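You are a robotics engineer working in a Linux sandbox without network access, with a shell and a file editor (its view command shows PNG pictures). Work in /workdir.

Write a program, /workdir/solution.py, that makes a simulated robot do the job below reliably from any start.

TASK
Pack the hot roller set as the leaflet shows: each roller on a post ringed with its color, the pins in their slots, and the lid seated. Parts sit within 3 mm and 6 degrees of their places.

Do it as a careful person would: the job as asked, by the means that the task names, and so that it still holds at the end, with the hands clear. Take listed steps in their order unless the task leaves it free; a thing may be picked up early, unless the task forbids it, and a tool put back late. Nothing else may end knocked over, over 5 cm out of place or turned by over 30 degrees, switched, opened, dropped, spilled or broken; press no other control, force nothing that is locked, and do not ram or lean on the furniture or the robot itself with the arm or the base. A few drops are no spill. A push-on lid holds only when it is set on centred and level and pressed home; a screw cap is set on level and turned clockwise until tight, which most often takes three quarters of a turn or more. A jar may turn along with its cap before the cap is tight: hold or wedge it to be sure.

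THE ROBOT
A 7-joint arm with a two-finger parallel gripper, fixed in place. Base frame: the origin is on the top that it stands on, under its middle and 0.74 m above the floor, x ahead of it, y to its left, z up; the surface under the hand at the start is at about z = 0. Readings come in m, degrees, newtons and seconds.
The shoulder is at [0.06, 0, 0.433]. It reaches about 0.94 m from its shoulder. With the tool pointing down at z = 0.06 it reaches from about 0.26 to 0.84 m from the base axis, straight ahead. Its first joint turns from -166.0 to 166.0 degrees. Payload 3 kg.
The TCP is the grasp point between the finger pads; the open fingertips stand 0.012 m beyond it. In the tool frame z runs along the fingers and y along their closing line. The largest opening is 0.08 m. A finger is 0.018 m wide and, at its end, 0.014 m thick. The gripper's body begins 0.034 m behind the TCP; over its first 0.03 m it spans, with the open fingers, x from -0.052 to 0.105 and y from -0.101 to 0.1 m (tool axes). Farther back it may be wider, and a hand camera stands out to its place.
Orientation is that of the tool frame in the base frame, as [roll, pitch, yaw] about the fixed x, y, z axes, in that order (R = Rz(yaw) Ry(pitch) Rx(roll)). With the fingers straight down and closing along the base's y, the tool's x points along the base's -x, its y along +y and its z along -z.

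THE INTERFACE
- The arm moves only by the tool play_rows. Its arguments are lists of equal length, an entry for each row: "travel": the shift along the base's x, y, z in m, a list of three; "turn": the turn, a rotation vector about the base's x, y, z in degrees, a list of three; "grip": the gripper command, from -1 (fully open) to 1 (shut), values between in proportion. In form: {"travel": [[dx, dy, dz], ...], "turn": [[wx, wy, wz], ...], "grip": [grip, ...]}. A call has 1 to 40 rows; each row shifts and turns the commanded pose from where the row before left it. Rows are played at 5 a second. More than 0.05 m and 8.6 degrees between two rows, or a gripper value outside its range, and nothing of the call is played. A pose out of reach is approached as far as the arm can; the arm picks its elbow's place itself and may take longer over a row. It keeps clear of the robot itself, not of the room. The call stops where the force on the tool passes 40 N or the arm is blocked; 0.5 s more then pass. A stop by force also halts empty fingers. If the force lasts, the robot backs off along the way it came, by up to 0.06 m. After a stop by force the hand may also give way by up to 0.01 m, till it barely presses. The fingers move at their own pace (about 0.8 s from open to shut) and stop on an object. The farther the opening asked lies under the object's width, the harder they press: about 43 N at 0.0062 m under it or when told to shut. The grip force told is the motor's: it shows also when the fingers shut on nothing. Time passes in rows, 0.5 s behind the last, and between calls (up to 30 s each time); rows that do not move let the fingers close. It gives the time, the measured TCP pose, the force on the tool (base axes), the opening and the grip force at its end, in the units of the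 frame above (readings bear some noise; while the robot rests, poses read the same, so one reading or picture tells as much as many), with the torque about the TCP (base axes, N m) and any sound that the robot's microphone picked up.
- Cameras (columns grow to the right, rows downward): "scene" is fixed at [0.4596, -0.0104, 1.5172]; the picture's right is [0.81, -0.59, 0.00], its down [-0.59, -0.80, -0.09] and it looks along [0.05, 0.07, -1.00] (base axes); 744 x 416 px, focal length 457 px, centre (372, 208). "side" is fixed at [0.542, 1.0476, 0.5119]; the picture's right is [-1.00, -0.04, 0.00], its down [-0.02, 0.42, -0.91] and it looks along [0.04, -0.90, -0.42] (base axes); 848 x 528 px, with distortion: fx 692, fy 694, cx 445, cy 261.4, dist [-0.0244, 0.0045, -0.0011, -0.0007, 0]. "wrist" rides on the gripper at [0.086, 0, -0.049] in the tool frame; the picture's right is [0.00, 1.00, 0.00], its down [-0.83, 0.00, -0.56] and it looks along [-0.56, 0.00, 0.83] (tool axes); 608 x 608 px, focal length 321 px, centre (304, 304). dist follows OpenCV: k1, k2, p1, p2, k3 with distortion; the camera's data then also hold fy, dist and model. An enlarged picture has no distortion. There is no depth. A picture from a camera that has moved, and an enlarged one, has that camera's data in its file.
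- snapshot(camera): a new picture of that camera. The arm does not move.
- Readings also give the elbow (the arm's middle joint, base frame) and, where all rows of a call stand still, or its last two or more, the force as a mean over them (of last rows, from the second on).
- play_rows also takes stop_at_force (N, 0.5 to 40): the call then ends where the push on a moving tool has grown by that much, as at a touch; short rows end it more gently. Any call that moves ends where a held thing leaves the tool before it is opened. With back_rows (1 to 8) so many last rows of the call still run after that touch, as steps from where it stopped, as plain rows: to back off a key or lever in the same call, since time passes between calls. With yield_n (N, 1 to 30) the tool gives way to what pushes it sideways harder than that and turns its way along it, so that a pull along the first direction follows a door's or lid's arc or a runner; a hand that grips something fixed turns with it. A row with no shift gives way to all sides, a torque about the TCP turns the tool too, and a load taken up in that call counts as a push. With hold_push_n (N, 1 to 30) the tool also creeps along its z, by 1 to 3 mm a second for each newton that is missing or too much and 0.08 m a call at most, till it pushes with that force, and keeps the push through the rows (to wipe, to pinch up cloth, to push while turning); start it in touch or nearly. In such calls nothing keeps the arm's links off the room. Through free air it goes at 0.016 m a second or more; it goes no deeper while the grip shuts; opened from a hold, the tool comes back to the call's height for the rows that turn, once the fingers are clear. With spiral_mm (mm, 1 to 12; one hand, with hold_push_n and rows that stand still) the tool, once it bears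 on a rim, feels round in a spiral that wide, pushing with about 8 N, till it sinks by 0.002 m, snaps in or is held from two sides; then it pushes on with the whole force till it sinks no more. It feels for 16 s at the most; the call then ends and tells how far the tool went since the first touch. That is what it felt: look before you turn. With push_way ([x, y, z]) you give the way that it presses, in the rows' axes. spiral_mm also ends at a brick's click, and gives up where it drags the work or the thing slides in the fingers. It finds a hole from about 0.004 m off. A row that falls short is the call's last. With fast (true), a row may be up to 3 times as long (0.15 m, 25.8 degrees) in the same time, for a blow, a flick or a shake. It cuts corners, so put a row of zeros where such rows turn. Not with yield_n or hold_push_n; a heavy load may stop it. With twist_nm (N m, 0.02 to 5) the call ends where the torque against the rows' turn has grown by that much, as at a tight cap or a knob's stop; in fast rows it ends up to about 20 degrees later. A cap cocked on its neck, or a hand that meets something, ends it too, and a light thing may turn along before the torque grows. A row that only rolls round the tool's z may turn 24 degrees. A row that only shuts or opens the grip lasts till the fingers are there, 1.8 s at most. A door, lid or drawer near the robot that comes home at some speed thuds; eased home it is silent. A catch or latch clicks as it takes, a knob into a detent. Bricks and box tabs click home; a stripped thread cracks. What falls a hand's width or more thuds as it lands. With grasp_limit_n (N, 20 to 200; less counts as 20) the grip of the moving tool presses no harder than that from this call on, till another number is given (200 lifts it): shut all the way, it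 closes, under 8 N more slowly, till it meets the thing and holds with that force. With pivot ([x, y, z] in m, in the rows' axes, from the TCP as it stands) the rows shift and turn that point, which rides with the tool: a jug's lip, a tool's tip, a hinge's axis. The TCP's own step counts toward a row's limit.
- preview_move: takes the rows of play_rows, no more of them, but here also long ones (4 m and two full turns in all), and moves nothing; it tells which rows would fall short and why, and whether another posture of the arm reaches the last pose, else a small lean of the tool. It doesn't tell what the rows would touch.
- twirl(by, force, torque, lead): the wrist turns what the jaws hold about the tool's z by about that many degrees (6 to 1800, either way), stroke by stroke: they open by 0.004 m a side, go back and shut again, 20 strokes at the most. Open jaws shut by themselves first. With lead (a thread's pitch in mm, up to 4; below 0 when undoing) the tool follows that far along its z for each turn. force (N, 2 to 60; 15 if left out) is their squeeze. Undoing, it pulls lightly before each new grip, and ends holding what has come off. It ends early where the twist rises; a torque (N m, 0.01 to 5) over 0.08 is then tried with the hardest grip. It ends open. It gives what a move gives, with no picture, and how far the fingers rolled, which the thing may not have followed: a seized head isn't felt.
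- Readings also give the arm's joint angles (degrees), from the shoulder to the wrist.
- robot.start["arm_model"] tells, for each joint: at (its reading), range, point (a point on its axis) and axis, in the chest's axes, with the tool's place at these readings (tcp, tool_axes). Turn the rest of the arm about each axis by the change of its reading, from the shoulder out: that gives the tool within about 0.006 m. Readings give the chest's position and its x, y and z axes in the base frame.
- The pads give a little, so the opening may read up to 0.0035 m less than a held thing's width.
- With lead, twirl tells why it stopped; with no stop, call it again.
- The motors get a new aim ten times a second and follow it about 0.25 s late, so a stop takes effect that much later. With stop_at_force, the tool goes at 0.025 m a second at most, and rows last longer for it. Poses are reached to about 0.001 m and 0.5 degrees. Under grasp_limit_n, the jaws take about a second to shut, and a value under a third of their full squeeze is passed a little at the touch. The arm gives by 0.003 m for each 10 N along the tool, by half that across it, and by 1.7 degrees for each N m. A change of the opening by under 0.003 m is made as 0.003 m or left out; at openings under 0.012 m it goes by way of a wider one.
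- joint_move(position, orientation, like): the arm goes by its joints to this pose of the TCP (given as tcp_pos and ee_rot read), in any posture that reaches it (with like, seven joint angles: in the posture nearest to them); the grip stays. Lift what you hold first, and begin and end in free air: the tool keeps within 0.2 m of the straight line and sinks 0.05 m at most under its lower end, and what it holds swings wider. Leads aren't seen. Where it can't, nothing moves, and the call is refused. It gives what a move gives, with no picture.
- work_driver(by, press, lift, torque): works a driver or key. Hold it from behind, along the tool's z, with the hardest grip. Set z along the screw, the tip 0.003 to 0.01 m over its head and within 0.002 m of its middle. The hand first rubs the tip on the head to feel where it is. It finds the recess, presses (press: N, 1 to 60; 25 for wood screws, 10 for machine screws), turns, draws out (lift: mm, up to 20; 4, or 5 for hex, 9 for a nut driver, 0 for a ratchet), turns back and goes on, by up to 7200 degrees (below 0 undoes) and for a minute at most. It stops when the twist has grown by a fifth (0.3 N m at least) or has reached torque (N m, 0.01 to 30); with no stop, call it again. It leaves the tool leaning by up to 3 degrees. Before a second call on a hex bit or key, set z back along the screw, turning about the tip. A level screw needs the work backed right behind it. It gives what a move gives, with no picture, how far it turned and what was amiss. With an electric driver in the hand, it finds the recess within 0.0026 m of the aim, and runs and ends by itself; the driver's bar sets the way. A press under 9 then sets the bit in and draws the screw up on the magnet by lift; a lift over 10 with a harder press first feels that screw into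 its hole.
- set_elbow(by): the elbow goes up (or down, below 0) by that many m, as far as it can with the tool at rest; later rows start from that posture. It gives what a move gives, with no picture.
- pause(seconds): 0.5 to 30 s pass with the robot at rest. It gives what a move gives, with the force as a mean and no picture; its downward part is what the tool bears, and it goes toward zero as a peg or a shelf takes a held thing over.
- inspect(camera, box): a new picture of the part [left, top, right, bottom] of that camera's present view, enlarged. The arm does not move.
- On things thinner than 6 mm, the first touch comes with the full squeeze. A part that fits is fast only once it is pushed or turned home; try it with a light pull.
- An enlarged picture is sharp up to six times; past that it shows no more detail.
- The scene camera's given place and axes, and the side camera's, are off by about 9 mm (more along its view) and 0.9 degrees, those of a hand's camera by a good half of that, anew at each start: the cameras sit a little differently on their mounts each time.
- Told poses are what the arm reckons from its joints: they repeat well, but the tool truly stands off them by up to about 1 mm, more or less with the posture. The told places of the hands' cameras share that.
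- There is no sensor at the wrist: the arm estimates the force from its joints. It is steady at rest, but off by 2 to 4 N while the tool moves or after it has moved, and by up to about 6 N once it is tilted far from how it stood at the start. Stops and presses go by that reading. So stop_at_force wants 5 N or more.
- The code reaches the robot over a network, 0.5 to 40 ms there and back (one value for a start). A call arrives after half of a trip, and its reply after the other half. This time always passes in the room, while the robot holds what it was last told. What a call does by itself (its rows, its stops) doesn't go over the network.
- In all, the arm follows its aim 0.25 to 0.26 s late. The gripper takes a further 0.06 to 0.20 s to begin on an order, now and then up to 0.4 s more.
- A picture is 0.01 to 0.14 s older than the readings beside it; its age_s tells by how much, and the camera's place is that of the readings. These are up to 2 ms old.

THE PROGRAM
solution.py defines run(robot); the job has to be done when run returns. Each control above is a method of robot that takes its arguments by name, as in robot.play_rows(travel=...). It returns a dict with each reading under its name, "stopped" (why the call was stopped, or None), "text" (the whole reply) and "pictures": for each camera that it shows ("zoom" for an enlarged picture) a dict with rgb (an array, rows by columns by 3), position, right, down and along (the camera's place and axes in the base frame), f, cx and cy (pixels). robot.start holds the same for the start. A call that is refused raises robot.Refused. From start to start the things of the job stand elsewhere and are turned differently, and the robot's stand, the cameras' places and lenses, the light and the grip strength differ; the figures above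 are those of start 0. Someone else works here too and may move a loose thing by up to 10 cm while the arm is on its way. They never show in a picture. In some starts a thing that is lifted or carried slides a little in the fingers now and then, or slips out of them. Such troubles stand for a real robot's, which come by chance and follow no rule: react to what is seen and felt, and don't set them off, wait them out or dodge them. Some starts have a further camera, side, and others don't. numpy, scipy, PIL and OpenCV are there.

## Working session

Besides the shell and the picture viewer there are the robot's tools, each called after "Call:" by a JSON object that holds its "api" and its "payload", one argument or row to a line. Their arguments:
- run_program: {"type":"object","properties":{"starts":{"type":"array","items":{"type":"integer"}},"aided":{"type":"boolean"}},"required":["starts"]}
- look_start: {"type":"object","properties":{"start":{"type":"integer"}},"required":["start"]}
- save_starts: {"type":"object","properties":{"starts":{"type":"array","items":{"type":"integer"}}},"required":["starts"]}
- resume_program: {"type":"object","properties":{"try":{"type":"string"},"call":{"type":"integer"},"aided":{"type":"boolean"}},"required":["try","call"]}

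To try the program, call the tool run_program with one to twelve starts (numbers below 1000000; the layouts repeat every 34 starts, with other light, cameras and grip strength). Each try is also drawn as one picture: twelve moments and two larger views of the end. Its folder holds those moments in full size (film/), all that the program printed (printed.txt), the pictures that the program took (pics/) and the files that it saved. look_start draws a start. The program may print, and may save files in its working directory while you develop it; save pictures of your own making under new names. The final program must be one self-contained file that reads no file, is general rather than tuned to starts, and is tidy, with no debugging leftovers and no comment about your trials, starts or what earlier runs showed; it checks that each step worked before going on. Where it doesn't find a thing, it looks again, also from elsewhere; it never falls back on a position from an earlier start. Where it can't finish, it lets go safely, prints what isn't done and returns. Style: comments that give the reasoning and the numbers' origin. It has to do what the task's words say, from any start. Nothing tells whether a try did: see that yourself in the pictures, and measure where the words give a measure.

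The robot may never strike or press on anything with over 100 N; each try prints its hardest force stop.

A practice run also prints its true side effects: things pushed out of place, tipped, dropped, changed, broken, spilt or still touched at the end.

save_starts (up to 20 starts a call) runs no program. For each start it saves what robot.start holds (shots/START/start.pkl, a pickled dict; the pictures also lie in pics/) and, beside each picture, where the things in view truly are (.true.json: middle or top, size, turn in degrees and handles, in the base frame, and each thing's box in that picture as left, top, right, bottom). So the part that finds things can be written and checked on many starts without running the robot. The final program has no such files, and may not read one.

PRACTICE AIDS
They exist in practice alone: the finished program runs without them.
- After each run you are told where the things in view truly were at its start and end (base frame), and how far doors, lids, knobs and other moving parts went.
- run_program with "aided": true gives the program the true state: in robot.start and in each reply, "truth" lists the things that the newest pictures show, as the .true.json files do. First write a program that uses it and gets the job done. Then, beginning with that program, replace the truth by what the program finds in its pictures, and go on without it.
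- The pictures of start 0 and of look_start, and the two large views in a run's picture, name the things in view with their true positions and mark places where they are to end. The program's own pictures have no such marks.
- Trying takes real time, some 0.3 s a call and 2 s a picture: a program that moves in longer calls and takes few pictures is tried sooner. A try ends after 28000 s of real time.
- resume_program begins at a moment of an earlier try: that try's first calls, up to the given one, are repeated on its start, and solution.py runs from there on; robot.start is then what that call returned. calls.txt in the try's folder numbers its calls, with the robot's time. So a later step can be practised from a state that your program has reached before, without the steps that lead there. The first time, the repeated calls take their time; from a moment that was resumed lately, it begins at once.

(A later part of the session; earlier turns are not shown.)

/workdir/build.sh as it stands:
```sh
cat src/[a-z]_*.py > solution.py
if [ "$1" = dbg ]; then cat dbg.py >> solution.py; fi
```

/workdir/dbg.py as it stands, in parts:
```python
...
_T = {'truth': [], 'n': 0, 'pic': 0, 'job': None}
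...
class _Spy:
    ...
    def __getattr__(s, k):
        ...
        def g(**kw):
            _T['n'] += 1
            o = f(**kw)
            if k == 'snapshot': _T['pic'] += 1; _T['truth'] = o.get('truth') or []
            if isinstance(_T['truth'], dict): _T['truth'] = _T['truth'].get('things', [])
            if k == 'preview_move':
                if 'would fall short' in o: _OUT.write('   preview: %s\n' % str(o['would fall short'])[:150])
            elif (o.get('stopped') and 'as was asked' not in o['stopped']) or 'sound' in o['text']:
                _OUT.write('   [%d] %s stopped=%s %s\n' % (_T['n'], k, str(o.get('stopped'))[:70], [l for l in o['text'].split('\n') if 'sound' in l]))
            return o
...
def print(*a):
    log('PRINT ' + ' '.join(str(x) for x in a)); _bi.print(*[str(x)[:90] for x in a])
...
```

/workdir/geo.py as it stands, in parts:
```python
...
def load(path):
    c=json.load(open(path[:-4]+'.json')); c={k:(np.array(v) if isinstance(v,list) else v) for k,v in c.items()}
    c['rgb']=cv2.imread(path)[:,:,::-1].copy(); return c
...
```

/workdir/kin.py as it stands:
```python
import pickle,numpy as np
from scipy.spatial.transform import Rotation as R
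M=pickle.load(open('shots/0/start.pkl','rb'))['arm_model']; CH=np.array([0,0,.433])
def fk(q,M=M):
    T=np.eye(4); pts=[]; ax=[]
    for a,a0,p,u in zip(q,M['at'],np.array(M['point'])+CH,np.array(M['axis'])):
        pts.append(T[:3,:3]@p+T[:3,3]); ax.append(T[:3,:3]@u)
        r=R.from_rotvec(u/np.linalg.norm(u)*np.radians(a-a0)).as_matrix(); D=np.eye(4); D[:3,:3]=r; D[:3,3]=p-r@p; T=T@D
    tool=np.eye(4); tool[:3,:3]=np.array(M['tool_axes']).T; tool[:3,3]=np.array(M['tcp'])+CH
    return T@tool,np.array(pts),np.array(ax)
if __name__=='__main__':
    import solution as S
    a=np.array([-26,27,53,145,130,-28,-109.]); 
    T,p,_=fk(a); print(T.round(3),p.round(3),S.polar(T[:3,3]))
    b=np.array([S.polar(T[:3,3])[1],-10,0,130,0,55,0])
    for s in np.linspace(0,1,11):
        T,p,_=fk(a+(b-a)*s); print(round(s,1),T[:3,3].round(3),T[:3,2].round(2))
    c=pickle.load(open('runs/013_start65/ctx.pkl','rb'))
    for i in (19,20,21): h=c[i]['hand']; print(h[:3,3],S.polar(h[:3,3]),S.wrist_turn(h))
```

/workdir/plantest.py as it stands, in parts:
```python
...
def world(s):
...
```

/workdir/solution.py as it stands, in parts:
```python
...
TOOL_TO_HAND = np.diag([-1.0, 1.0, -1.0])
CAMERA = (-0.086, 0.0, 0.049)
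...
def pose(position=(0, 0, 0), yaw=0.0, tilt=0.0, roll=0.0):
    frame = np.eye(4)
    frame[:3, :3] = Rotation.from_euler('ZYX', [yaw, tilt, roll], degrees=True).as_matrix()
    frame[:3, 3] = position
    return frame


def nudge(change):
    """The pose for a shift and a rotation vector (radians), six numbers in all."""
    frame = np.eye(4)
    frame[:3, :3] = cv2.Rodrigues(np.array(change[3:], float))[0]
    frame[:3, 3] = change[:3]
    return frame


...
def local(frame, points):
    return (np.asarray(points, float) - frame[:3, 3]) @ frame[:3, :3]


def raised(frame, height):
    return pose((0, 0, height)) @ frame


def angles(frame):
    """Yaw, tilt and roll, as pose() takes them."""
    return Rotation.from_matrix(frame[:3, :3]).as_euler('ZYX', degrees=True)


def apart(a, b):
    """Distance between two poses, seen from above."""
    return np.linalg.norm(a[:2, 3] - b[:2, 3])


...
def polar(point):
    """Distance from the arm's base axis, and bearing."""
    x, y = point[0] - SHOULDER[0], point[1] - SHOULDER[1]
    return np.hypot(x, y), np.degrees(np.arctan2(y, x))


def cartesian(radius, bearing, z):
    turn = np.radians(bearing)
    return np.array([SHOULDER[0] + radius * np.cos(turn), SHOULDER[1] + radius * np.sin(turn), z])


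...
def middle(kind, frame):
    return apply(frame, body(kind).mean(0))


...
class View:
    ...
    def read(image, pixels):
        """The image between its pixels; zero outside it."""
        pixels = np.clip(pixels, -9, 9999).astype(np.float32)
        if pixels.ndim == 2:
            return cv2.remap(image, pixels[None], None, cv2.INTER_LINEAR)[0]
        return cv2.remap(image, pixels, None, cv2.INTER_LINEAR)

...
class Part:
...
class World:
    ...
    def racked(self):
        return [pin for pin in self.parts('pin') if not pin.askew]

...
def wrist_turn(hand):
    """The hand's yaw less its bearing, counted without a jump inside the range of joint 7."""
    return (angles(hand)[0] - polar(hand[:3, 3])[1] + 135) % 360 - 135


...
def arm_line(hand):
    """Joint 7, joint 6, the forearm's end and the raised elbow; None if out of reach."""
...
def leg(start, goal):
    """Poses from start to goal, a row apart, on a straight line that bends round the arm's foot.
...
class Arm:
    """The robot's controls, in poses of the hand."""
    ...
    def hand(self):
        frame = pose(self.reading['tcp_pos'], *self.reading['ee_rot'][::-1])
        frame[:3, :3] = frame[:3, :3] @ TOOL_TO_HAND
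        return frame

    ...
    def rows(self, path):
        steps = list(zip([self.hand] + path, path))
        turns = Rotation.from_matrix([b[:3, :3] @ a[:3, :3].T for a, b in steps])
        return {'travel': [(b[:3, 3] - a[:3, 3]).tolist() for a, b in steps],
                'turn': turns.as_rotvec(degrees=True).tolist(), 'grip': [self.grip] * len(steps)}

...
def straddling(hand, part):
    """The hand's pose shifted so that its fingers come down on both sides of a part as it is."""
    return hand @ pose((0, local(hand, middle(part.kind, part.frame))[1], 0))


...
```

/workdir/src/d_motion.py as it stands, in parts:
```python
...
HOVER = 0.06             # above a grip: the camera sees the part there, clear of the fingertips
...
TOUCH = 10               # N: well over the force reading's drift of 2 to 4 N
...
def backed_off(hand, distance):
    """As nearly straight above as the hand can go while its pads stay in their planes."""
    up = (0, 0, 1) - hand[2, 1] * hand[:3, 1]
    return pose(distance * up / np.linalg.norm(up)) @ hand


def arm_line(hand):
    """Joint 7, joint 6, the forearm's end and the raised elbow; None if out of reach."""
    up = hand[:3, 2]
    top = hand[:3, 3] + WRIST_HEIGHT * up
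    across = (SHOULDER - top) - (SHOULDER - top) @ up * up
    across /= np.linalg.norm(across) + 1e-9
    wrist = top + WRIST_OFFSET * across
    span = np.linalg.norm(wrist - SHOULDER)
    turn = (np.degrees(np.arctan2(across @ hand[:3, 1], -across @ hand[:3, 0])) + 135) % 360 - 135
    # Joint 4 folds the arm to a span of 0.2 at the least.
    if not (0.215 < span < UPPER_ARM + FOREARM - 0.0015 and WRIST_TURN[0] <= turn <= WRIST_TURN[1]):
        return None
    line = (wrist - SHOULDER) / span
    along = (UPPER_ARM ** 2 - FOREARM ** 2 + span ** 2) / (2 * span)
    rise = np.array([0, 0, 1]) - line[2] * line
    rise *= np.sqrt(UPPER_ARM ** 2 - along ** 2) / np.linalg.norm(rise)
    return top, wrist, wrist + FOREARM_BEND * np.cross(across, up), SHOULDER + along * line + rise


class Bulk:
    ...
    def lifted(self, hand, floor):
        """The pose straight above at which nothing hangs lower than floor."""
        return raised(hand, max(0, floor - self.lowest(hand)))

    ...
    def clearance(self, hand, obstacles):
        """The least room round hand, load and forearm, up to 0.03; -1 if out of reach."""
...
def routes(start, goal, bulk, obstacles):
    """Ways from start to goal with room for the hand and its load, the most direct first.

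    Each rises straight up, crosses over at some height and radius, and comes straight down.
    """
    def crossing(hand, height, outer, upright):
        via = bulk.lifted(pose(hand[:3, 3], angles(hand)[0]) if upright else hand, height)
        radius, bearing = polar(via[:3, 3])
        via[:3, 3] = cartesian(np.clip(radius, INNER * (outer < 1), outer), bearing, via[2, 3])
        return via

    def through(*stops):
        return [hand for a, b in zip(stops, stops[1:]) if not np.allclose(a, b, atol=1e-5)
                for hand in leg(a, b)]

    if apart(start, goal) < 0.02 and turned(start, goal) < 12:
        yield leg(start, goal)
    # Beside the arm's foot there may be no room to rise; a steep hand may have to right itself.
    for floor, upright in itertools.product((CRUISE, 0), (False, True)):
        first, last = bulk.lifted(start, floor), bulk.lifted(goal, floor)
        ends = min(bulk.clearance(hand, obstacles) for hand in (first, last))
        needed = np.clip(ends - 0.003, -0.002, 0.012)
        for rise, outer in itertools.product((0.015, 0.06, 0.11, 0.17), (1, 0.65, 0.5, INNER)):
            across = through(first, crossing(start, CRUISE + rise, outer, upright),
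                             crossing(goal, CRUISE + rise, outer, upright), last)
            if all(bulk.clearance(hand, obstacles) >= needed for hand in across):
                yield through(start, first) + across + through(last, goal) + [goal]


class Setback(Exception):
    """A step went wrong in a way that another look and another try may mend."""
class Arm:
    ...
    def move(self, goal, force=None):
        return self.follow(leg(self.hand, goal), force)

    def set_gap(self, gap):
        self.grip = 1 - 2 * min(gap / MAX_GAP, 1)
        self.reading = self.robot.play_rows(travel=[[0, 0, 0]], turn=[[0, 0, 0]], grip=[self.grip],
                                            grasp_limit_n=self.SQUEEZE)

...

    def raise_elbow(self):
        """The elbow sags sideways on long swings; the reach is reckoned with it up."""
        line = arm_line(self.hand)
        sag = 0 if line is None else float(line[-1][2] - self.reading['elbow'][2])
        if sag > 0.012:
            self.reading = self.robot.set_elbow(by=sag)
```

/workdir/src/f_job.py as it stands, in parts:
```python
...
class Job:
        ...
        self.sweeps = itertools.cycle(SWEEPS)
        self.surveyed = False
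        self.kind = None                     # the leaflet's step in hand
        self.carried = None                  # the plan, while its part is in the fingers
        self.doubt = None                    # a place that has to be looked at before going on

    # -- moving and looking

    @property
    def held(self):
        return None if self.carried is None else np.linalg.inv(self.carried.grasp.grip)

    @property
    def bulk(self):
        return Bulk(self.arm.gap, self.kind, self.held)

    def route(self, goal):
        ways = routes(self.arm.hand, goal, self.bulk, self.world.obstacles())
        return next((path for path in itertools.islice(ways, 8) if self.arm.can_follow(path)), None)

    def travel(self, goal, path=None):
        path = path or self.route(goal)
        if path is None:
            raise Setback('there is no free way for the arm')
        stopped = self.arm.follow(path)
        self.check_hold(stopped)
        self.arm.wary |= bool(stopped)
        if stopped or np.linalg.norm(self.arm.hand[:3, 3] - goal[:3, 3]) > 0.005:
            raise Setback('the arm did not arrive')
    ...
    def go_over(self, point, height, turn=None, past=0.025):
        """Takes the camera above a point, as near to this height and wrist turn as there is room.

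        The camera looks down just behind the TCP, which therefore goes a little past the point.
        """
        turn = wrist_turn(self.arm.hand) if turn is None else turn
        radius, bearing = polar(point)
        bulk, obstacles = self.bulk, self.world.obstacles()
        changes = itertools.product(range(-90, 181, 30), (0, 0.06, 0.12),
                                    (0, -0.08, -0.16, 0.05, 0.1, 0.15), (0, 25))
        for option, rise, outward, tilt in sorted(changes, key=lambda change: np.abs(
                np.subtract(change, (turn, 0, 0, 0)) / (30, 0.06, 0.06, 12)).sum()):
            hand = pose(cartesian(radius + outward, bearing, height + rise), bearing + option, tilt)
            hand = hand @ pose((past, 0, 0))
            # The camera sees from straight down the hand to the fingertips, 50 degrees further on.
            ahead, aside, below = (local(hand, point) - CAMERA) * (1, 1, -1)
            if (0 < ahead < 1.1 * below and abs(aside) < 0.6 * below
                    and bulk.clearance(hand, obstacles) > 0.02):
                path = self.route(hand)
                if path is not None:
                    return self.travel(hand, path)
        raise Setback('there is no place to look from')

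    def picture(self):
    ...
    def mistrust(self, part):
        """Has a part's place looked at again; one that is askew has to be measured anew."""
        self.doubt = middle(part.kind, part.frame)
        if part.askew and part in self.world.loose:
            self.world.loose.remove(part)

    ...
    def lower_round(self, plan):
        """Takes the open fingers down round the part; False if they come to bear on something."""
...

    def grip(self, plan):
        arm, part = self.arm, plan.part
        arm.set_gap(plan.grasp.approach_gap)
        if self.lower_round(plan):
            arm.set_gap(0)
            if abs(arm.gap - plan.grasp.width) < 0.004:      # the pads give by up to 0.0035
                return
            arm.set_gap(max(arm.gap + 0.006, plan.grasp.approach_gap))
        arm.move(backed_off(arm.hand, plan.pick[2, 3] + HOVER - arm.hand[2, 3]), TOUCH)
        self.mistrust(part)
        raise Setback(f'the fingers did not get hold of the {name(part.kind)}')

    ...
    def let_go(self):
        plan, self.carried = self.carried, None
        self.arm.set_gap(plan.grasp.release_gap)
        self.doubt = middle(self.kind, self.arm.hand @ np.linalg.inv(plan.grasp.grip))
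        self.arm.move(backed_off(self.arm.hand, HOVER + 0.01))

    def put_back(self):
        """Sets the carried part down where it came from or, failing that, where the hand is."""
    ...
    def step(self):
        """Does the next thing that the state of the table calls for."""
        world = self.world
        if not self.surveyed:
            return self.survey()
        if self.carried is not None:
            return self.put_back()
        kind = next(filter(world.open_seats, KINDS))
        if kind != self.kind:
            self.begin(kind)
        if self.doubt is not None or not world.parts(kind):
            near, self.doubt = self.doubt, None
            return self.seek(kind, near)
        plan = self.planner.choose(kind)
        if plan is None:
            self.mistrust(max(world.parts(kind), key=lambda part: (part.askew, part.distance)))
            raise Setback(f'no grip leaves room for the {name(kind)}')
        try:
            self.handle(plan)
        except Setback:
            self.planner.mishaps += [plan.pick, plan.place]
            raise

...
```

Call:
{"api": "resume_program", "payload": {
  "try": "013_start65",
  "call": 84
}}

```text
start 65: the program ran to its end; ended at 131 s after 25 calls; force stops 0; side effects: hr jumbo is still touched; picture: runs/017_start65/film.png
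truly, at the start (base frame, m): roller heater middle [0.413, -0.015, 0.046], turned -46.0 degrees; jumbo roller middle [0.71, -0.195, 0.031], turned 60.0 degrees; jumbo roller middle [0.308, -0.109, 0.031], turned 11.0 degrees; jumbo roller middle [0.579, -0.308, 0.031], turned -44.0 degrees; jumbo roller middle [0.744, -0.117, 0.031], turned -60.0 degrees; large roller middle [0.511, 0.091, 0.031], turned -92.0 degrees; large roller middle [0.635, -0.151, 0.031], turned -131.0 degrees; large roller middle [0.782, -0.387, 0.031], turned -125.0 degrees; small roller middle [0.673, -0.082, 0.031], turned 118.0 degrees; small roller middle [0.821, -0.135, 0.031], turned 127.0 degrees; roller pin middle [0.245, 0.128, 0.035], turned -48.0 degrees; roller pin middle [0.267, 0.148, 0.035], turned -48.0 degrees; roller pin middle [0.29, 0.168, 0.035], turned -48.0 degrees; roller pin middle [0.309, 0.186, 0.035], turned -48.0 degrees; roller pin middle [0.332, 0.206, 0.035], turned -48.0 degrees; roller lid middle [0.247, 0.361, 0.051], turned -151.0 degrees
truly, at the end (base frame, m): roller heater middle [0.413, -0.015, 0.046], turned -46.0 degrees; jumbo roller middle [0.398, 0.047, 0.077], turned 75.0 degrees; jumbo roller middle [0.459, -0.071, 0.174], turned 2.0 degrees; jumbo roller middle [0.579, -0.308, 0.031], turned -44.0 degrees; jumbo roller middle [0.744, -0.117, 0.031], turned -60.0 degrees; large roller middle [0.511, 0.091, 0.031], turned -92.0 degrees; large roller middle [0.635, -0.151, 0.031], turned -131.0 degrees; large roller middle [0.782, -0.387, 0.031], turned -125.0 degrees; small roller middle [0.673, -0.082, 0.031], turned 118.0 degrees; small roller middle [0.821, -0.135, 0.031], turned 127.0 degrees; roller pin middle [0.245, 0.128, 0.035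], turned -48.0 degrees; roller pin middle [0.267, 0.148, 0.035], turned -48.0 degrees; roller pin middle [0.29, 0.168, 0.035], turned -48.0 degrees; roller pin middle [0.332, 0.206, 0.035], turned -48.0 degrees; roller lid middle [0.247, 0.361, 0.051], turned -151.0 degrees; pin holder middle [0.288, 0.167, 0.012], turned -48.0 degrees
last pose)
same [  0.3  -10.03] 0.2 0 [-0. -0.] [-65.4, 25.3, 67.5, 147.7, 130.6, -31.8, -125.7] 111.0 None [0.1971, -0.1169, 0.705]
same like [  0.3   -10.081] 0.22 0 [-0. -0.] [-69.1, 21.7, 70.1, 146.3, 139.1, -32.7, -134.5] 111.9 None [0.1841, -0.106, 0.7158]
jm 0.55 0.25 refused it found no way there; nothing moved
jm 0.55 0.25 refused it found no way there; nothing moved
jm 0.6 0.4 refused it found no way there; nothing moved
jm 0.6 0.4 refused it found no way there; nothing moved
elbow -0.05 [  0.3   -10.037] 0.22 0 [-0. -0.] [-69.1, 21.7, 70.2, 146.3, 139.1, -32.7, -134.5] 112.8 None [0.1841, -0.106, 0.7158]
elbow 0.05 [  0.3   -10.074] 0.22 0 [-0. -0.] [-63.9, 18.4, 63.4, 145.2, 145.9, -30.9, -141.8] 113.7 None [0.185, -0.0881, 0.7209]
elbow 0.05 [  0.3  -10.03] 0.22 0 [-0. -0.] [-50.0, 13.6, 46.3, 143.5, 158.4, -28.7, -155.7] 114.9 None [0.1891, -0.0611, 0.727]
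in [  0.29  -10.005] 0.17 0 [0. 0.] [-39.1, 19.6, 37.4, 146.1, 146.7, -21.5, -141.9] 116.0 None [0.2221, -0.0671, 0.7089]
turn [ 0.29  -9.999] 0.17 21 [0. 0.] [-41.8, 20.2, 40.9, 146.6, 143.2, -22.1, -158.6] 117.3 None [0.221, -0.0719, 0.7078]
turn [  0.29  -10.037] 0.17 41 [-0. -0.] [-47.1, 21.4, 47.4, 148.0, 136.5, -22.9, -172.0] 118.7 None [0.2179, -0.0811, 0.707]
turn [  0.29  -10.021] 0.17 62 [-0.  0.] [-50.9, 22.7, 52.0, 148.8, 132.2, -24.1, -188.5] 120.0 None [0.2169, -0.09, 0.7049]
turn [ 0.29  -9.833] 0.169 83 [ 0. -0.] [-55.3, 25.0, 57.5, 150.2, 125.4, -26.0, -201.8] 121.3 None [0.216, -0.1032, 0.701]
turn [  0.29  -10.116] 0.17 90 [ 0. -0.] [-57.5, 25.9, 59.6, 150.6, 123.4, -26.9, -207.0] 122.2 None [0.214, -0.1101, 0.699]
back [  0.29  -10.167] 0.17 70 [ 0. -0.] [-52.6, 23.3, 54.0, 149.3, 129.9, -24.7, -193.1] 123.5 None [0.2162, -0.0941, 0.7039]
back [  0.29  -10.034] 0.17 48 [ 0. -0.] [-48.7, 22.0, 49.3, 148.2, 134.7, -23.6, -177.1] 124.8 None [0.218, -0.085, 0.7061]
back [  0.29  -10.031] 0.17 28 [-0. -0.] [-45.0, 20.7, 44.8, 147.4, 139.6, -22.5, -161.7] 126.2 None [0.2191, -0.0771, 0.708]
back [  0.29  -10.148] 0.17 7 [0. 0.] [-38.7, 19.7, 36.6, 145.7, 147.8, -21.7, -150.3] 127.5 None [0.2221, -0.0671, 0.7081]
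back [ 0.29  -9.923] 0.17 0 [-0. -0.] [-36.1, 18.8, 34.4, 145.9, 148.9, -21.1, -144.0] 128.4 None [0.2219, -0.0609, 0.7101]
out [ 0.385 -9.961] 0.191 0 [-0.  0.] [-35.7, 27.4, 32.5, 126.6, 153.0, -32.6, -152.8] 129.7 None [0.2541, -0.085, 0.6819]
out [ 0.405 -9.999] 0.193 0 [-0.  0.] [-24.5, 27.4, 18.4, 121.4, 164.7, -32.8, -164.8] 130.6 None [0.2661, -0.0648, 0.6781]
```

```bash
cd /workdir && sh build.sh && cat >> solution.py <<'E'


def run(robot):
    arm = Arm(robot)
    def show(tag): print(tag, np.round(polar(arm.hand[:3, 3]), 3), round(arm.hand[2, 3], 3), round(wrist_turn(arm.hand)), np.round(angles(arm.hand)[1:]), arm.reading['joint angles'], round(arm.reading['time_s'],1), arm.reading['stopped'], arm.reading['elbow'])
    def jm(goal, like, tag):
        rot = Rotation.from_matrix(goal[:3, :3] @ TOOL_TO_HAND).as_euler('xyz', degrees=True)
        try:
            arm.reading = robot.joint_move(position=goal[:3, 3].tolist(), orientation=rot.tolist(), **({'like': like} if like else {}))
            show(tag); return True
        except robot.Refused as e:
            print(tag, 'refused', e)
    show('start')
    b = 16
    print(robot.preview_move(**arm.rows(leg(arm.hand, pose(cartesian(0.55, b, 0.25), b))))['would fall short'])
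    for rr, z, turn, like in ((0.45, 0.35, 0, [b, -6, 0, 138, 0, 48, 0]), (0.55, 0.25, 0, None), (0.55, 0.25, 0, [b, 20, 0, 120, 0, 40, 0]), (0.6, 0.4, 90, None), (0.6, 0.4, -90, None)):
        if jm(pose(cartesian(rr, b, z), b + turn), like, 'jm %s %s' % (rr, z)): return
    M = {'at': [4.11, -6.1, 4.32, 137.79, 0.61, 48.26, 8.01], 'point': [[0.06, 0.0, 0.0], [0.06, 0.0, 0.0], [0.0265, -0.0024, 0.3142], [0.1076, 0.0097, 0.323], [0.4458, 0.058, 0.1291], [0.4458, 0.058, 0.1291], [0.533, 0.0703, 0.0222]], 'axis': [[0.0, 0.0, 1.0], [-0.0717, 0.9974, 0.0], [-0.106, -0.0076, 0.9943], [-0.1462, 0.9892, -0.008], [0.7394, 0.1039, -0.6652], [-0.1392, 0.9903, -0.0001], [0.0007, 0.0, -1.0]], 'tcp': [0.5331, 0.0703, -0.0778]}
    CH = np.array([0, 0, .433])
    def fk(q):
        T = np.eye(4)
        for a, a0, p, u in zip(q, M['at'], np.array(M['point']) + CH, np.array(M['axis'])):
            T = T @ pose(p) @ nudge(np.append([0, 0, 0], u * np.radians(a - a0))) @ pose(-p)
        return T @ pose(M['tcp'] + CH)
    a = np.array(arm.reading['joint angles']); e = np.array([b, -6, 0, 138, 0, 48, 0])
    for s in np.linspace(0, 1, 6)[1:]:
        q = a + (e - a) * s
        jm(fk(q), q.tolist(), 'step %.1f %s' % (s, q.round()))
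E
echo
```

```text
(no output)
```

Call:
{"api": "resume_program", "payload": {
  "try": "013_start65",
  "call": 94
}}

```text
start 65: the program ran to its end; ended at 123 s after 2 calls; force stops 0; side effects: none; picture: runs/018_start65/film.png
truly, at the start (base frame, m): roller heater middle [0.413, -0.015, 0.046], turned -46.0 degrees; jumbo roller middle [0.71, -0.195, 0.031], turned 60.0 degrees; jumbo roller middle [0.308, -0.109, 0.031], turned 11.0 degrees; jumbo roller middle [0.579, -0.308, 0.031], turned -44.0 degrees; jumbo roller middle [0.744, -0.117, 0.031], turned -60.0 degrees; large roller middle [0.511, 0.091, 0.031], turned -92.0 degrees; large roller middle [0.635, -0.151, 0.031], turned -131.0 degrees; large roller middle [0.782, -0.387, 0.031], turned -125.0 degrees; small roller middle [0.673, -0.082, 0.031], turned 118.0 degrees; small roller middle [0.821, -0.135, 0.031], turned 127.0 degrees; roller pin middle [0.245, 0.128, 0.035], turned -48.0 degrees; roller pin middle [0.267, 0.148, 0.035], turned -48.0 degrees; roller pin middle [0.29, 0.168, 0.035], turned -48.0 degrees; roller pin middle [0.309, 0.186, 0.035], turned -48.0 degrees; roller pin middle [0.332, 0.206, 0.035], turned -48.0 degrees; roller lid middle [0.247, 0.361, 0.051], turned -151.0 degrees
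truly, at the end (base frame, m): roller heater middle [0.413, -0.015, 0.046], turned -46.0 degrees; jumbo roller middle [0.398, 0.047, 0.077], turned 75.0 degrees; jumbo roller middle [0.361, 0.086, 0.077], turned 11.0 degrees; jumbo roller middle [0.579, -0.308, 0.031], turned -44.0 degrees; jumbo roller middle [0.744, -0.117, 0.031], turned -60.0 degrees; large roller middle [0.511, 0.091, 0.031], turned -92.0 degrees; large roller middle [0.635, -0.151, 0.031], turned -131.0 degrees; large roller middle [0.782, -0.387, 0.031], turned -125.0 degrees; small roller middle [0.673, -0.082, 0.031], turned 118.0 degrees; small roller middle [0.821, -0.135, 0.031], turned 127.0 degrees; roller pin middle [0.245, 0.128, 0.035], turned -48.0 degrees; roller pin middle [0.267, 0.148, 0.035], turned -48.0 degrees; roller pin middle [0.29, 0.168, 0.035], turned -48.0 degrees; roller pin middle [0.309, 0.186, 0.035], turned -48.0 degrees; roller pin middle [0.332, 0.206, 0.035], turned -48.0 degrees; roller lid middle [0.247, 0.361, 0.051], turned -151.0 degrees
start [ 0.314 16.304] 0.166 -17 [ 0. -1.] [-24.9, 27.7, 52.8, 144.9, 126.7, -28.0, -104.9] 119.5 None [0.2611, -0.021, 0.6901]
row 3, 4, 5, 6, 7, 8 (row 3: joint 5, 6 at its end (1 is at the shoulder); short by 0.012 m and 1.0 degrees; another posture of the arm reaches the last pose)
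jm 0.45 0.35 [ 0.45  16.063] 0.35 0 [ 0. -0.] [14.7, -10.2, 1.4, 143.2, 0.2, 47.0, -0.1] 123.2 None [0.0839, 0.0081, 0.7591]
```

```bash
cd /workdir && sh build.sh && python3 -c "
from kin import *
for j4 in (174,172,170,168,165):
    T,p,_=fk([0,0,0,j4,0,0,0]); print(j4,np.linalg.norm(p[4]-p[0]))
T,p,_=fk([-32.6, 18.4, 15.9, 172.2, 26.3, -11.4, -43.3]); print(T[:3,3],p[4],np.linalg.norm(p[4]-p[0]))
import solution as S
h=S.pose(T[:3,3],0); print(S.arm_line(h), np.linalg.norm(S.arm_line(h)[1]-S.SHOULDER))
"
```

```text
174 0.2125463044837246
172 0.22394735188031253
170 0.23534184568477584
168 0.24671777245540683
165 0.2637242414588005
[ 0.30913355 -0.10835021  0.11030062] [ 0.24408702 -0.04743812  0.31678905] 0.22280796754765345
(array([ 0.30913355, -0.10835021,  0.31730062]), array([ 0.22843509, -0.07325379,  0.31730062]), array([ 0.25236447, -0.01823212,  0.31730062]), array([ 0.21873267, -0.06903413,  0.7099581 ])) 0.21707797239132212
```

```bash
cd /workdir && grep -n -A40 "plan pin" runs/013_start45/log.txt | grep -v preview | head -70 | cut -c1-190
```

```text
90:[303 p48 t372] plan pin m2.4 z0.062 [ 0. 10.] w0.006 s0.0080 pick r0.26 [-61.  10.] place r0.28 [-56.  10.] drop 0.000 seat None
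91-[307 p49 t386] approach True ERR(-2.5 0.8 0.0 yaw-0.3 tilt 3)
92-[312 p49 t393] grip gap 0.0053
93-[317 p49 t404] seek pin missing 0 near [ 0.226 -0.161  0.   ]
94:[322 p50 t406] plan pin m2.2 z0.062 [ 0. 30.] w0.006 s0.0080 pick r0.21 [-63.  30.] place r0.43 [105.  30.] drop 0.014 seat 13
95-[326 p51 t413] approach True ERR(1.2 0.2 0.0 yaw-0.3 tilt 7)
96-[331 p51 t421] grip gap 0.0055
97-   true in hand [0.  0.4 0.2] tilt 0 gap 0.0055
98-[336 p52 t429] heater True share 0.89 moved 0.4 ERR(-0.0 0.6 0.0 yaw-0.2 tilt 0)
99-[341 p53 t436] heater True share 0.94 moved 0.2 ERR(-0.0 0.8 0.0 yaw-0.4 tilt 0)
100-[341 p53 t436] seated 13 True share 1.00 off [ 0.5 -1.4  0. ] [1.8 0.  0. ]
101:[343 p53 t436] plan pin m7.3 z0.062 [ 0. 20.] w0.006 s0.0080 pick r0.23 [-58.  20.] place r0.40 [105.  20.] drop 0.014 seat 12
102-[347 p54 t443] approach True ERR(1.8 1.0 0.0 yaw-0.6 tilt 4)
103-[350 p54 t448] move short 15.7 guarded 10 F [-2.9, -2.0, 3.9] STOP
104-[353 p54 t451] move short 16.2 guarded 10 F [-0.1, -1.4, 0.8] STOP
105-[356 p54 t454] move short 14.4 guarded 10 F [-1.0, -2.5, 2.2] STOP
106-[358 p54 t458] PRINT Setback: the fingers did not get hold of the pin.
107-[358 p54 t458] seek pin missing 0 near [ 0.23  -0.153  0.058]
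108:[363 p55 t460] plan pin m5.3 z0.062 [ 0. 30.] w0.006 s0.0080 pick r0.23 [-64.  30.] place r0.38 [106.  30.] drop 0.014 seat 11
109-[367 p56 t465] approach True ERR(1.7 0.5 0.0 yaw-0.3 tilt 4)
110-[370 p56 t470] move short 16.9 guarded 10 F [-1.6, -2.3, 1.0] STOP
111-[373 p56 t473] move short 16.8 guarded 10 F [-0.8, -0.7, 2.8] STOP
112-[376 p56 t476] move short 14.9 guarded 10 F [0.0, -1.7, 2.1] STOP
113-[378 p56 t479] PRINT Setback: the fingers did not get hold of the pin.
114-[378 p56 t479] seek pin missing 0 near [ 0.23  -0.153  0.058]
115:[383 p57 t482] plan pin m6.3 z0.062 [ 0. 40.] w0.006 s0.0080 pick r0.23 [-51.  40.] place r0.38 [106.  40.] drop 0.014 seat 11
116-[387 p58 t488] approach True ERR(0.5 0.4 0.0 yaw0.1 tilt 4)
117-[390 p58 t493] move short 14.6 guarded 10 F [-0.9, -1.6, 2.6] STOP
118-[393 p58 t496] move short 14.6 guarded 10 F [-1.7, -3.9, 1.0] STOP
119-[396 p58 t499] move short 14.4 guarded 10 F [-1.8, -1.8, 2.1] STOP
120-[398 p58 t502] PRINT Setback: the fingers did not get hold of the pin.
121-[398 p58 t502] seek pin missing 0 near [ 0.229 -0.154  0.058]
122:[403 p59 t504] plan pin m3.4 z0.062 [ 0. 30.] w0.006 s0.0080 pick r0.23 [-51.  30.] place r0.36 [107.  30.] drop 0.014 seat 10
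123-[407 p60 t510] approach True ERR(0.5 0.4 0.0 yaw0.5 tilt 4)
124-[410 p60 t515] move short 14.5 guarded 10 F [-2.3, -1.9, 2.1] STOP
125-[413 p60 t518] move short 14.6 guarded 10 F [-0.1, -2.7, -1.3] STOP
126-[416 p60 t521] move short 14.7 guarded 10 F [-2.5, -1.9, 2.0] STOP
127-[418 p60 t524] PRINT Setback: the fingers did not get hold of the pin.
128-[418 p60 t524] seek pin missing 0 near [ 0.229 -0.154  0.058]
129:[423 p61 t526] plan pin m2.3 z0.062 [ 0. 20.] w0.006 s0.0080 pick r0.23 [-64.  20.] place r0.38 [106.  20.] drop 0.014 seat 11
130-[427 p62 t531] approach True ERR(1.2 0.6 0.0 yaw-2.8 tilt 5)
131-[430 p62 t536] move short 15.8 guarded 10 F [-2.6, -1.7, 1.1] STOP
132-[433 p62 t540] move short 16.0 guarded 10 F [-1.2, -1.4, 2.2] STOP
133-[436 p62 t543] move short 15.6 guarded 10 F [-0.7, -0.9, 2.3] STOP
134-[438 p62 t546] PRINT Setback: the fingers did not get hold of the pin.
135-[438 p62 t546] seek pin missing 0 near [ 0.23  -0.153  0.058]
136:[443 p63 t548] plan pin m3.4 z0.062 [ 0. 30.] w0.006 s0.0080 pick r0.23 [-50.  30.] place r0.34 [108.  30.] drop 0.014 seat 9
137-[447 p64 t553] approach True ERR(0.8 0.4 0.0 yaw0.5 tilt 5)
138-[450 p64 t559] move short 14.3 guarded 10 F [-2.6, -1.4, 1.5] STOP
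139-[453 p64 t562] move short 14.4 guarded 10 F [-0.6, -2.1, 2.5] STOP
140-[456 p64 t565] move short 14.4 guarded 10 F [-2.7, -1.2, 2.8] STOP
141-[458 p64 t568] PRINT Setback: the fingers did not get hold of the pin.
142-[458 p64 t568] seek pin missing 0 near [ 0.23  -0.154  0.058]
143:[463 p65 t570] plan pin m1.3 z0.062 [ 0. 40.] w0.006 s0.0080 pick r0.23 [-55.  40.] place r0.36 [107.  40.] drop 0.014 seat 10
144-[467 p66 t576] approach True ERR(1.5 0.4 0.0 yaw-0.2 tilt 6)
145-[470 p66 t581] move short 14.5 guarded 10 F [-1.6, -1.1, 0.0] STOP
146-[473 p66 t584] move short 14.5 guarded 10 F [-1.5, -0.5, 1.4] STOP
147-[476 p66 t587] move short 14.3 guarded 10 F [-3.2, -3.3, 1.6] STOP
148-[478 p66 t590] PRINT Setback: the fingers did not get hold of the pin.
149-[478 p66 t590] seek pin missing 0 near [ 0.23  -0.154  0.058]
150:[483 p67 t593] plan pin m-2.7 z0.062 [ 0. 20.] w0.006 s0.0080 pick r0.23 [-58.  20.] place r0.36 [107.  20.] drop 0.014 seat 10
151-[487 p68 t598] approach True ERR(1.9 0.5 0.0 yaw-2.0 tilt 6)
152-[490 p68 t603] move short 16.0 guarded 10 F [-1.4, -1.3, 0.9] STOP
153-[493 p68 t606] move short 16.3 guarded 10 F [-0.8, -2.4, 2.4] STOP
154-[496 p68 t609] move short 15.8 guarded 10 F [-1.9, -2.1, 1.3] STOP
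155-[498 p68 t612] PRINT Setback: the fingers did not get hold of the pin.
156-[498 p68 t612] seek pin missing 0 near [ 0.231 -0.154  0.058]
157-[502 p69 t616] PRINT Not done; still to be packed: 4 x pin, 1 x lid.
158-cpu 60 sim 616
```

```bash
cd /workdir && python3 - <<'E'
import re
def sub(f,a,b,n=1):
    s=open(f).read(); assert s.count(a)>=1,(f,a); open(f,'w').write(s.replace(a,b,n))
f='src/d_motion.py'
sub(f,"# Joint 4 folds the arm to a span of 0.2 at the least.","# Joint 4 folds the arm to a span of 0.2125; asked for less, the arm turns its wrist over.")
sub(f,'''    def through(*stops):''','''    def risen(hand, floor):                  # beside its foot the arm can't fold far enough
        tops = (bulk.lifted(hand, level) for level in np.linspace(floor, 0, 13))
        return next((top for top in tops if arm_line(top) is not None), hand)

    def through(*stops):''')
sub(f,'''    # Beside the arm's foot there may be no room to rise; a steep hand may have to right itself.
''','''    # A steep hand may have no room to rise, or have to right itself on the way.
''')
sub(f,"first, last = bulk.lifted(start, floor), bulk.lifted(goal, floor)","first, last = risen(start, floor), risen(goal, floor)")
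sub(f,'''    def raise_elbow(self):''','''    @property
    def wrist_turned_over(self):
        """Joint 5 is near zero as a rule; past a right angle, no row leads outward any more."""
        return abs(self.reading['joint angles'][4]) > 90

    def straighten(self):
        """Goes by the joints to a posture with the elbow up and the wrist straight."""
        bearing = float(polar(self.hand[:3, 3])[1])
        self.reading = self.robot.joint_move(
            position=cartesian(0.45, bearing, 0.35).tolist(), orientation=[180, 0, bearing - 180],
            like=[bearing, -10, 0, 143, 0, 47, 0])

    def raise_elbow(self):''')
f='src/f_job.py'
sub(f,'''        changes = itertools.product(range(-90, 181, 30), (0, 0.06, 0.12),
                                    (0, -0.08, -0.16, 0.05, 0.1, 0.15), (0, 25))
        for option, rise, outward, tilt in sorted(changes, key=lambda change: np.abs(
                np.subtract(change, (turn, 0, 0, 0)) / (30, 0.06, 0.06, 12)).sum()):
            hand = pose(cartesian(radius + outward, bearing, height + rise), bearing + option, tilt)
            hand = hand @ pose((past, 0, 0))
            # The camera sees from straight down the hand to the fingertips, 50 degrees further on.
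            ahead, aside, below = (local(hand, point) - CAMERA) * (1, 1, -1)
            if (0 < ahead < 1.1 * below and abs(aside) < 0.6 * below
                    and bulk.clearance(hand, obstacles) > 0.02):
                path = self.route(hand)
                if path is not None:
                    return self.travel(hand, path)
        raise Setback('there is no place to look from')
''','''
        def suits(hand):
            # The camera sees from straight down the hand to the fingertips, 50 degrees further on.
            ahead, aside, below = (local(hand, point) - CAMERA) * (1, 1, -1)
            return (0 < ahead < 1.1 * below and abs(aside) < 0.6 * below
                    and bulk.clearance(hand, obstacles) > 0.02)

        changes = itertools.product(range(-90, 181, 30), (0, 0.06, 0.12),
                                    (0, -0.08, -0.16, 0.05, 0.1, 0.15), (0, 25))
        changes = sorted(changes, key=lambda change: np.abs(
            np.subtract(change, (turn, 0, 0, 0)) / (30, 0.06, 0.06, 12)).sum())
        hands = (pose(cartesian(radius + outward, bearing, height + rise), bearing + option, tilt)
                 @ pose((past, 0, 0)) for option, rise, outward, tilt in changes)
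        for hand in itertools.islice(filter(suits, hands), 16):
            path = self.route(hand)
            if path is not None:
                return self.travel(hand, path)
        raise Setback('there is no place to look from')
''')
sub(f,'''    def grip(self, plan):
        arm, part = self.arm, plan.part
        arm.set_gap(plan.grasp.approach_gap)
        if self.lower_round(plan):
            arm.set_gap(0)
            if abs(arm.gap - plan.grasp.width) < 0.004:      # the pads give by up to 0.0035
                return
            arm.set_gap(max(arm.gap + 0.006, plan.grasp.approach_gap))
        arm.move(backed_off(arm.hand, plan.pick[2, 3] + HOVER - arm.hand[2, 3]), TOUCH)
        self.mistrust(part)
''','''    def tip_away(self, plan):
        """Tips a pin away from one that it leans against, with the fingertips on its head."""
        arm, pin = self.arm, plan.part
        for other in self.world.racked():
            # Upright, the heads are 30 mm apart; a finger needs 21 mm, and some to spare.
            if other is not pin and apart(other.frame, pin.frame) < 0.026:
                side = -np.sign(local(straddling(plan.pick, pin), middle('pin', other.frame))[1])
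                over = straddling(plan.pick, pin) @ pose((0, 0.003 * side, 0))
                arm.set_gap(0)
                arm.move(raised(over, 0.022))
                arm.move(over, TOUCH)
                # The arm gives by 1.5 mm under 5 N, which is enough to drag the head along.
                arm.move(raised(arm.hand, -0.0015) @ pose((0, 0.01 * side, 0)), 2 * TOUCH)
                return

    def grip(self, plan):
        arm, part = self.arm, plan.part
        arm.set_gap(plan.grasp.approach_gap)
        if self.lower_round(plan):
            arm.set_gap(0)
            if abs(arm.gap - plan.grasp.width) < 0.004:      # the pads give by up to 0.0035
                return
            arm.set_gap(max(arm.gap + 0.006, plan.grasp.approach_gap))
        elif part in self.world.racked():
            self.tip_away(plan)
        arm.move(backed_off(arm.hand, plan.pick[2, 3] + HOVER - arm.hand[2, 3]), TOUCH)
        self.mistrust(part)
''')
sub(f,"        self.arm.move(backed_off(self.arm.hand, HOVER + 0.01))","        self.arm.move(backed_off(self.arm.hand, HOVER + 0.01 - plan.drop))")
sub(f,'''            return self.put_back()
        kind =''','''            return self.put_back()
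        if self.arm.wrist_turned_over:
            self.planner.verdicts.clear()
            return self.arm.straighten()
        kind =''')
f='dbg.py'
sub(f,"            if k == 'preview_move':","            if k == 'play_rows' and abs(o['joint angles'][4]) > 45: _OUT.write('   [%d] joints %s\\n' % (_T['n'], o['joint angles']))\n            if k == 'preview_move':")
E
cat > mkres.py <<'E'
# usage: mkres.py run pic  -> dbg build whose Job starts from the world known at that picture
import sys,pickle,os,numpy as np
os.system('sh build.sh dbg')
c=pickle.load(open(f'runs/{sys.argv[1]}/ctx.pkl','rb'))[int(sys.argv[2])-1]
L=lambda a:'None' if a is None else 'np.array(%r)'%np.asarray(a).tolist()
open('solution.py','a').write(f'''
def _restore(self):
    w=self.world; w.heater={L(c['heater'])}; w.leaflet={L(c['leaflet'])}; w.rack={L(c['rack'])}; w.filled={c['filled']!r}
    w.loose=[{','.join('Part(%r,%s,1.0,None,%r)'%(k,L(f),bool(a)) for k,f,a in c['loose'])}]
    self.camera.mount={L(c['mount'])}; self.camera.white=np.float32({L(c['white'])}); self.surveyed=True; self.kind={c['kind']!r}
    {sys.argv[3] if sys.argv[3:] else 'pass'}
Job.survey=_restore
''')
print('call',c['call'])
E
python3 mkres.py 013_start45 53 "self.planner.may_draw=False; self.look()"
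```

```text
call 341
```

Call:
{"api": "resume_program", "payload": {
  "try": "013_start45",
  "call": 341,
  "aided": true
}}

```text
start 45: the program ran to its end; ended at 566 s after 115 calls; force stops 0; side effects: none; picture: runs/019_start45/film.png
truly, at the start (base frame, m): roller heater middle [0.178, -0.348, 0.046], turned -162.0 degrees; jumbo roller middle [0.285, -0.784, 0.031], turned 73.0 degrees; jumbo roller middle [0.392, -0.65, 0.031], turned -79.0 degrees; jumbo roller middle [0.502, -0.661, 0.031], turned -131.0 degrees; jumbo roller middle [0.176, -0.652, 0.031], turned 176.0 degrees; large roller middle [0.171, -0.514, 0.031], turned 130.0 degrees; large roller middle [0.292, -0.524, 0.031], turned -97.0 degrees; large roller middle [0.454, -0.366, 0.031], turned 127.0 degrees; small roller middle [0.451, -0.46, 0.031], turned -41.0 degrees; small roller middle [0.349, -0.529, 0.031], turned -38.0 degrees; roller pin middle [0.168, -0.13, 0.035], turned -92.0 degrees; roller pin middle [0.198, -0.131, 0.035], turned -92.0 degrees; roller pin middle [0.228, -0.131, 0.035], turned -92.0 degrees; roller pin middle [0.255, -0.132, 0.035], turned -92.0 degrees; roller pin middle [0.285, -0.133, 0.035], turned -92.0 degrees; roller lid middle [0.38, 0.111, 0.051], turned -49.0 degrees
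truly, at the end (base frame, m): roller heater middle [0.178, -0.348, 0.046], turned -162.0 degrees; jumbo roller middle [0.293, -0.345, 0.077], turned 79.0 degrees; jumbo roller middle [0.24, -0.361, 0.077], turned -61.0 degrees; jumbo roller middle [0.188, -0.379, 0.077], turned -144.0 degrees; jumbo roller middle [0.136, -0.395, 0.077], turned -151.0 degrees; large roller middle [0.231, -0.294, 0.077], turned 133.0 degrees; large roller middle [0.187, -0.308, 0.077], turned -19.0 degrees; large roller middle [0.276, -0.28, 0.077], turned -154.0 degrees; small roller middle [0.145, -0.322, 0.077], turned -27.0 degrees; small roller middle [0.106, -0.335, 0.077], turned -4.0 degrees; roller pin middle [0.166, -0.146, 0.035], turned -98.0 degrees; roller pin middle [0.085, -0.427, 0.08], turned 18.0 degrees; roller pin middle [0.071, -0.381, 0.08], turned 19.0 degrees; roller pin middle [0.057, -0.338, 0.08], turned 18.0 degrees; roller pin middle [0.063, -0.358, 0.08], turned 18.0 degrees; roller lid middle [0.38, 0.111, 0.051], turned -49.0 degrees
Setback: the fingers did not get hold of the pin.
Setback: no grip leaves room for the pin.
Setback: no grip leaves room for the pin.
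Setback: no grip leaves room for the pin.
Setback: no grip leaves room for the pin.
Setback: no grip leaves room for the pin.
Setback: no grip leaves room for the pin.
Setback: no grip leaves room for the pin.
Setback: no grip leaves room for the pin.
Not done; still to be packed: 1 x pin, 1 x lid.
```

```bash
cd /workdir && grep -v preview: runs/019_start45/log.txt | cut -c1-170 | head -50; grep -c preview: runs/019_start45/log.txt; grep preview: runs/019_start45/log.txt | head -5
```

```text
[3 p1 t436] plan pin m7.3 z0.062 [ 0. 20.] w0.006 s0.0080 pick r0.23 [-58.  20.] place r0.41 [105.  20.] drop 0.014 seat 12
   [4] joints [-46.8, 12.3, -34.2, 148.2, -55.1, 28.4, -47.6]
[7 p2 t443] approach True ERR(1.5 0.5 0.0 yaw-2.2 tilt 4)
   [9] joints [-29.5, 12.0, -9.5, 168.0, 48.7, 22.5, 13.5]
   [10] joints [-36.0, 22.1, -1.4, 163.6, 60.8, 18.0, 2.3]
[10 p2 t448] move short 14.6 guarded 10 F [-3.0, -0.9, 2.1] STOP
   [11] joints [-34.9, 20.0, -2.5, 164.7, 58.6, 18.9, 4.5]
   [12] joints [-34.7, 19.8, -2.5, 164.6, 58.8, 18.6, 5.1]
   [13] joints [-35.8, 21.8, -1.1, 163.7, 61.6, 17.6, 2.4]
[13 p2 t451] move short 16.0 guarded 10 F [-0.5, -0.5, 2.2] STOP
   [14] joints [-34.6, 19.7, -2.8, 164.6, 58.1, 19.1, 5.0]
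   [15] joints [-34.2, 19.3, -3.3, 165.1, 57.2, 19.1, 5.9]
   [16] joints [-35.5, 22.1, -1.7, 163.7, 60.4, 18.0, 2.9]
[16 p2 t454] move short 14.7 guarded 10 F [-2.3, -2.1, 2.7] STOP
   [17] joints [-35.1, 19.9, -2.4, 164.8, 59.2, 18.7, 3.9]
   [18] joints [-35.1, 20.0, -2.4, 164.8, 59.2, 18.7, 3.9]
   [19] joints [-35.1, 20.0, -2.6, 164.7, 58.9, 18.8, 3.9]
   [20] joints [-36.1, 22.1, -1.4, 163.6, 61.3, 17.9, 1.6]
[20 p2 t459] move short 14.5 guarded 10 F [-0.4, -1.0, -0.7] STOP
   [21] joints [-36.6, 21.9, -1.4, 164.6, 62.1, 17.3, 0.4]
[22 p2 t462] PRINT Setback: the fingers did not get hold of the pin.
[22 p2 t462] seek pin missing 0 near [ 0.23  -0.153  0.058]
[27 p3 t465] plan pin m5.3 z0.062 [ 0. 30.] w0.006 s0.0080 pick r0.23 [-59.  30.] place r0.38 [106.  30.] drop 0.014 seat 11
[31 p4 t470] approach True ERR(-3.3 0.9 0.0 yaw-0.5 tilt 6)
   [33] joints [-24.1, 15.0, -21.0, 164.0, 47.7, 35.7, 7.3]
   [34] joints [-28.6, 27.7, -14.1, 158.6, 61.1, 32.6, -4.5]
   [35] joints [-27.8, 28.1, -14.0, 157.9, 60.2, 32.8, -3.0]
   [36] joints [-27.8, 28.0, -14.0, 157.9, 60.2, 32.8, -3.0]
[36 p4 t478] grip gap 0.0053
   [37] joints [-25.6, 20.4, -17.9, 161.8, 53.8, 34.4, 2.3]
   [40] joints [-40.5, 9.9, -42.8, 155.1, -64.6, 25.2, -39.6]
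   true in hand [ 0.6 -0.6  0.6] tilt 0 gap 0.0053
[41 p5 t486] heater True share 0.81 moved 1.1 ERR(-0.1 1.7 0.0 yaw0.4 tilt 0)
   [42] joints [-40.5, 11.2, -42.8, 155.0, -65.1, 24.1, -38.6]
   [43] joints [-41.6, 25.5, -41.2, 150.8, -68.3, 14.1, -30.6]
   [44] joints [-41.6, 25.5, -41.2, 150.8, -68.3, 14.1, -30.6]
   [45] joints [-40.6, 10.4, -42.8, 155.0, -64.3, 24.8, -40.3]
[46 p6 t492] heater True share 0.82 moved 0.7 ERR(-0.2 1.0 0.0 yaw0.0 tilt 0)
[46 p6 t492] seated 11 True share 1.00 off [-0.  -1.6  0. ] [1.9 0.  0. ]
[48 p6 t492] plan pin m9.3 z0.062 [ 0. 10.] w0.006 s0.0080 pick r0.25 [-61.  10.] place r0.34 [109.  10.] drop 0.014 seat 9
   [49] joints [-40.6, 10.5, -42.8, 155.0, -64.3, 24.8, -40.2]
[52 p7 t500] approach True ERR(1.9 -0.6 0.0 yaw1.1 tilt 7)
   [54] joints [-23.0, 13.1, -6.7, 168.1, 46.2, 11.9, 21.6]
   [55] joints [-37.7, 27.8, 9.9, 160.7, 66.9, 2.4, 1.9]
   [56] joints [-35.3, 27.5, 7.6, 160.2, 64.3, 4.2, 4.6]
   [57] joints [-35.3, 27.5, 7.6, 160.2, 64.3, 4.2, 4.7]
[57 p7 t508] grip gap 0.0053
   [58] joints [-27.1, 19.2, -0.7, 164.7, 55.0, 9.3, 14.5]
   true in hand [ 0.8 -0.4 -3.2] tilt 0 gap 0.0050
[62 p8 t516] heater True share 0.78 moved 0.4 ERR(0.2 0.8 0.0 yaw-0.2 tilt 0)
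0
```

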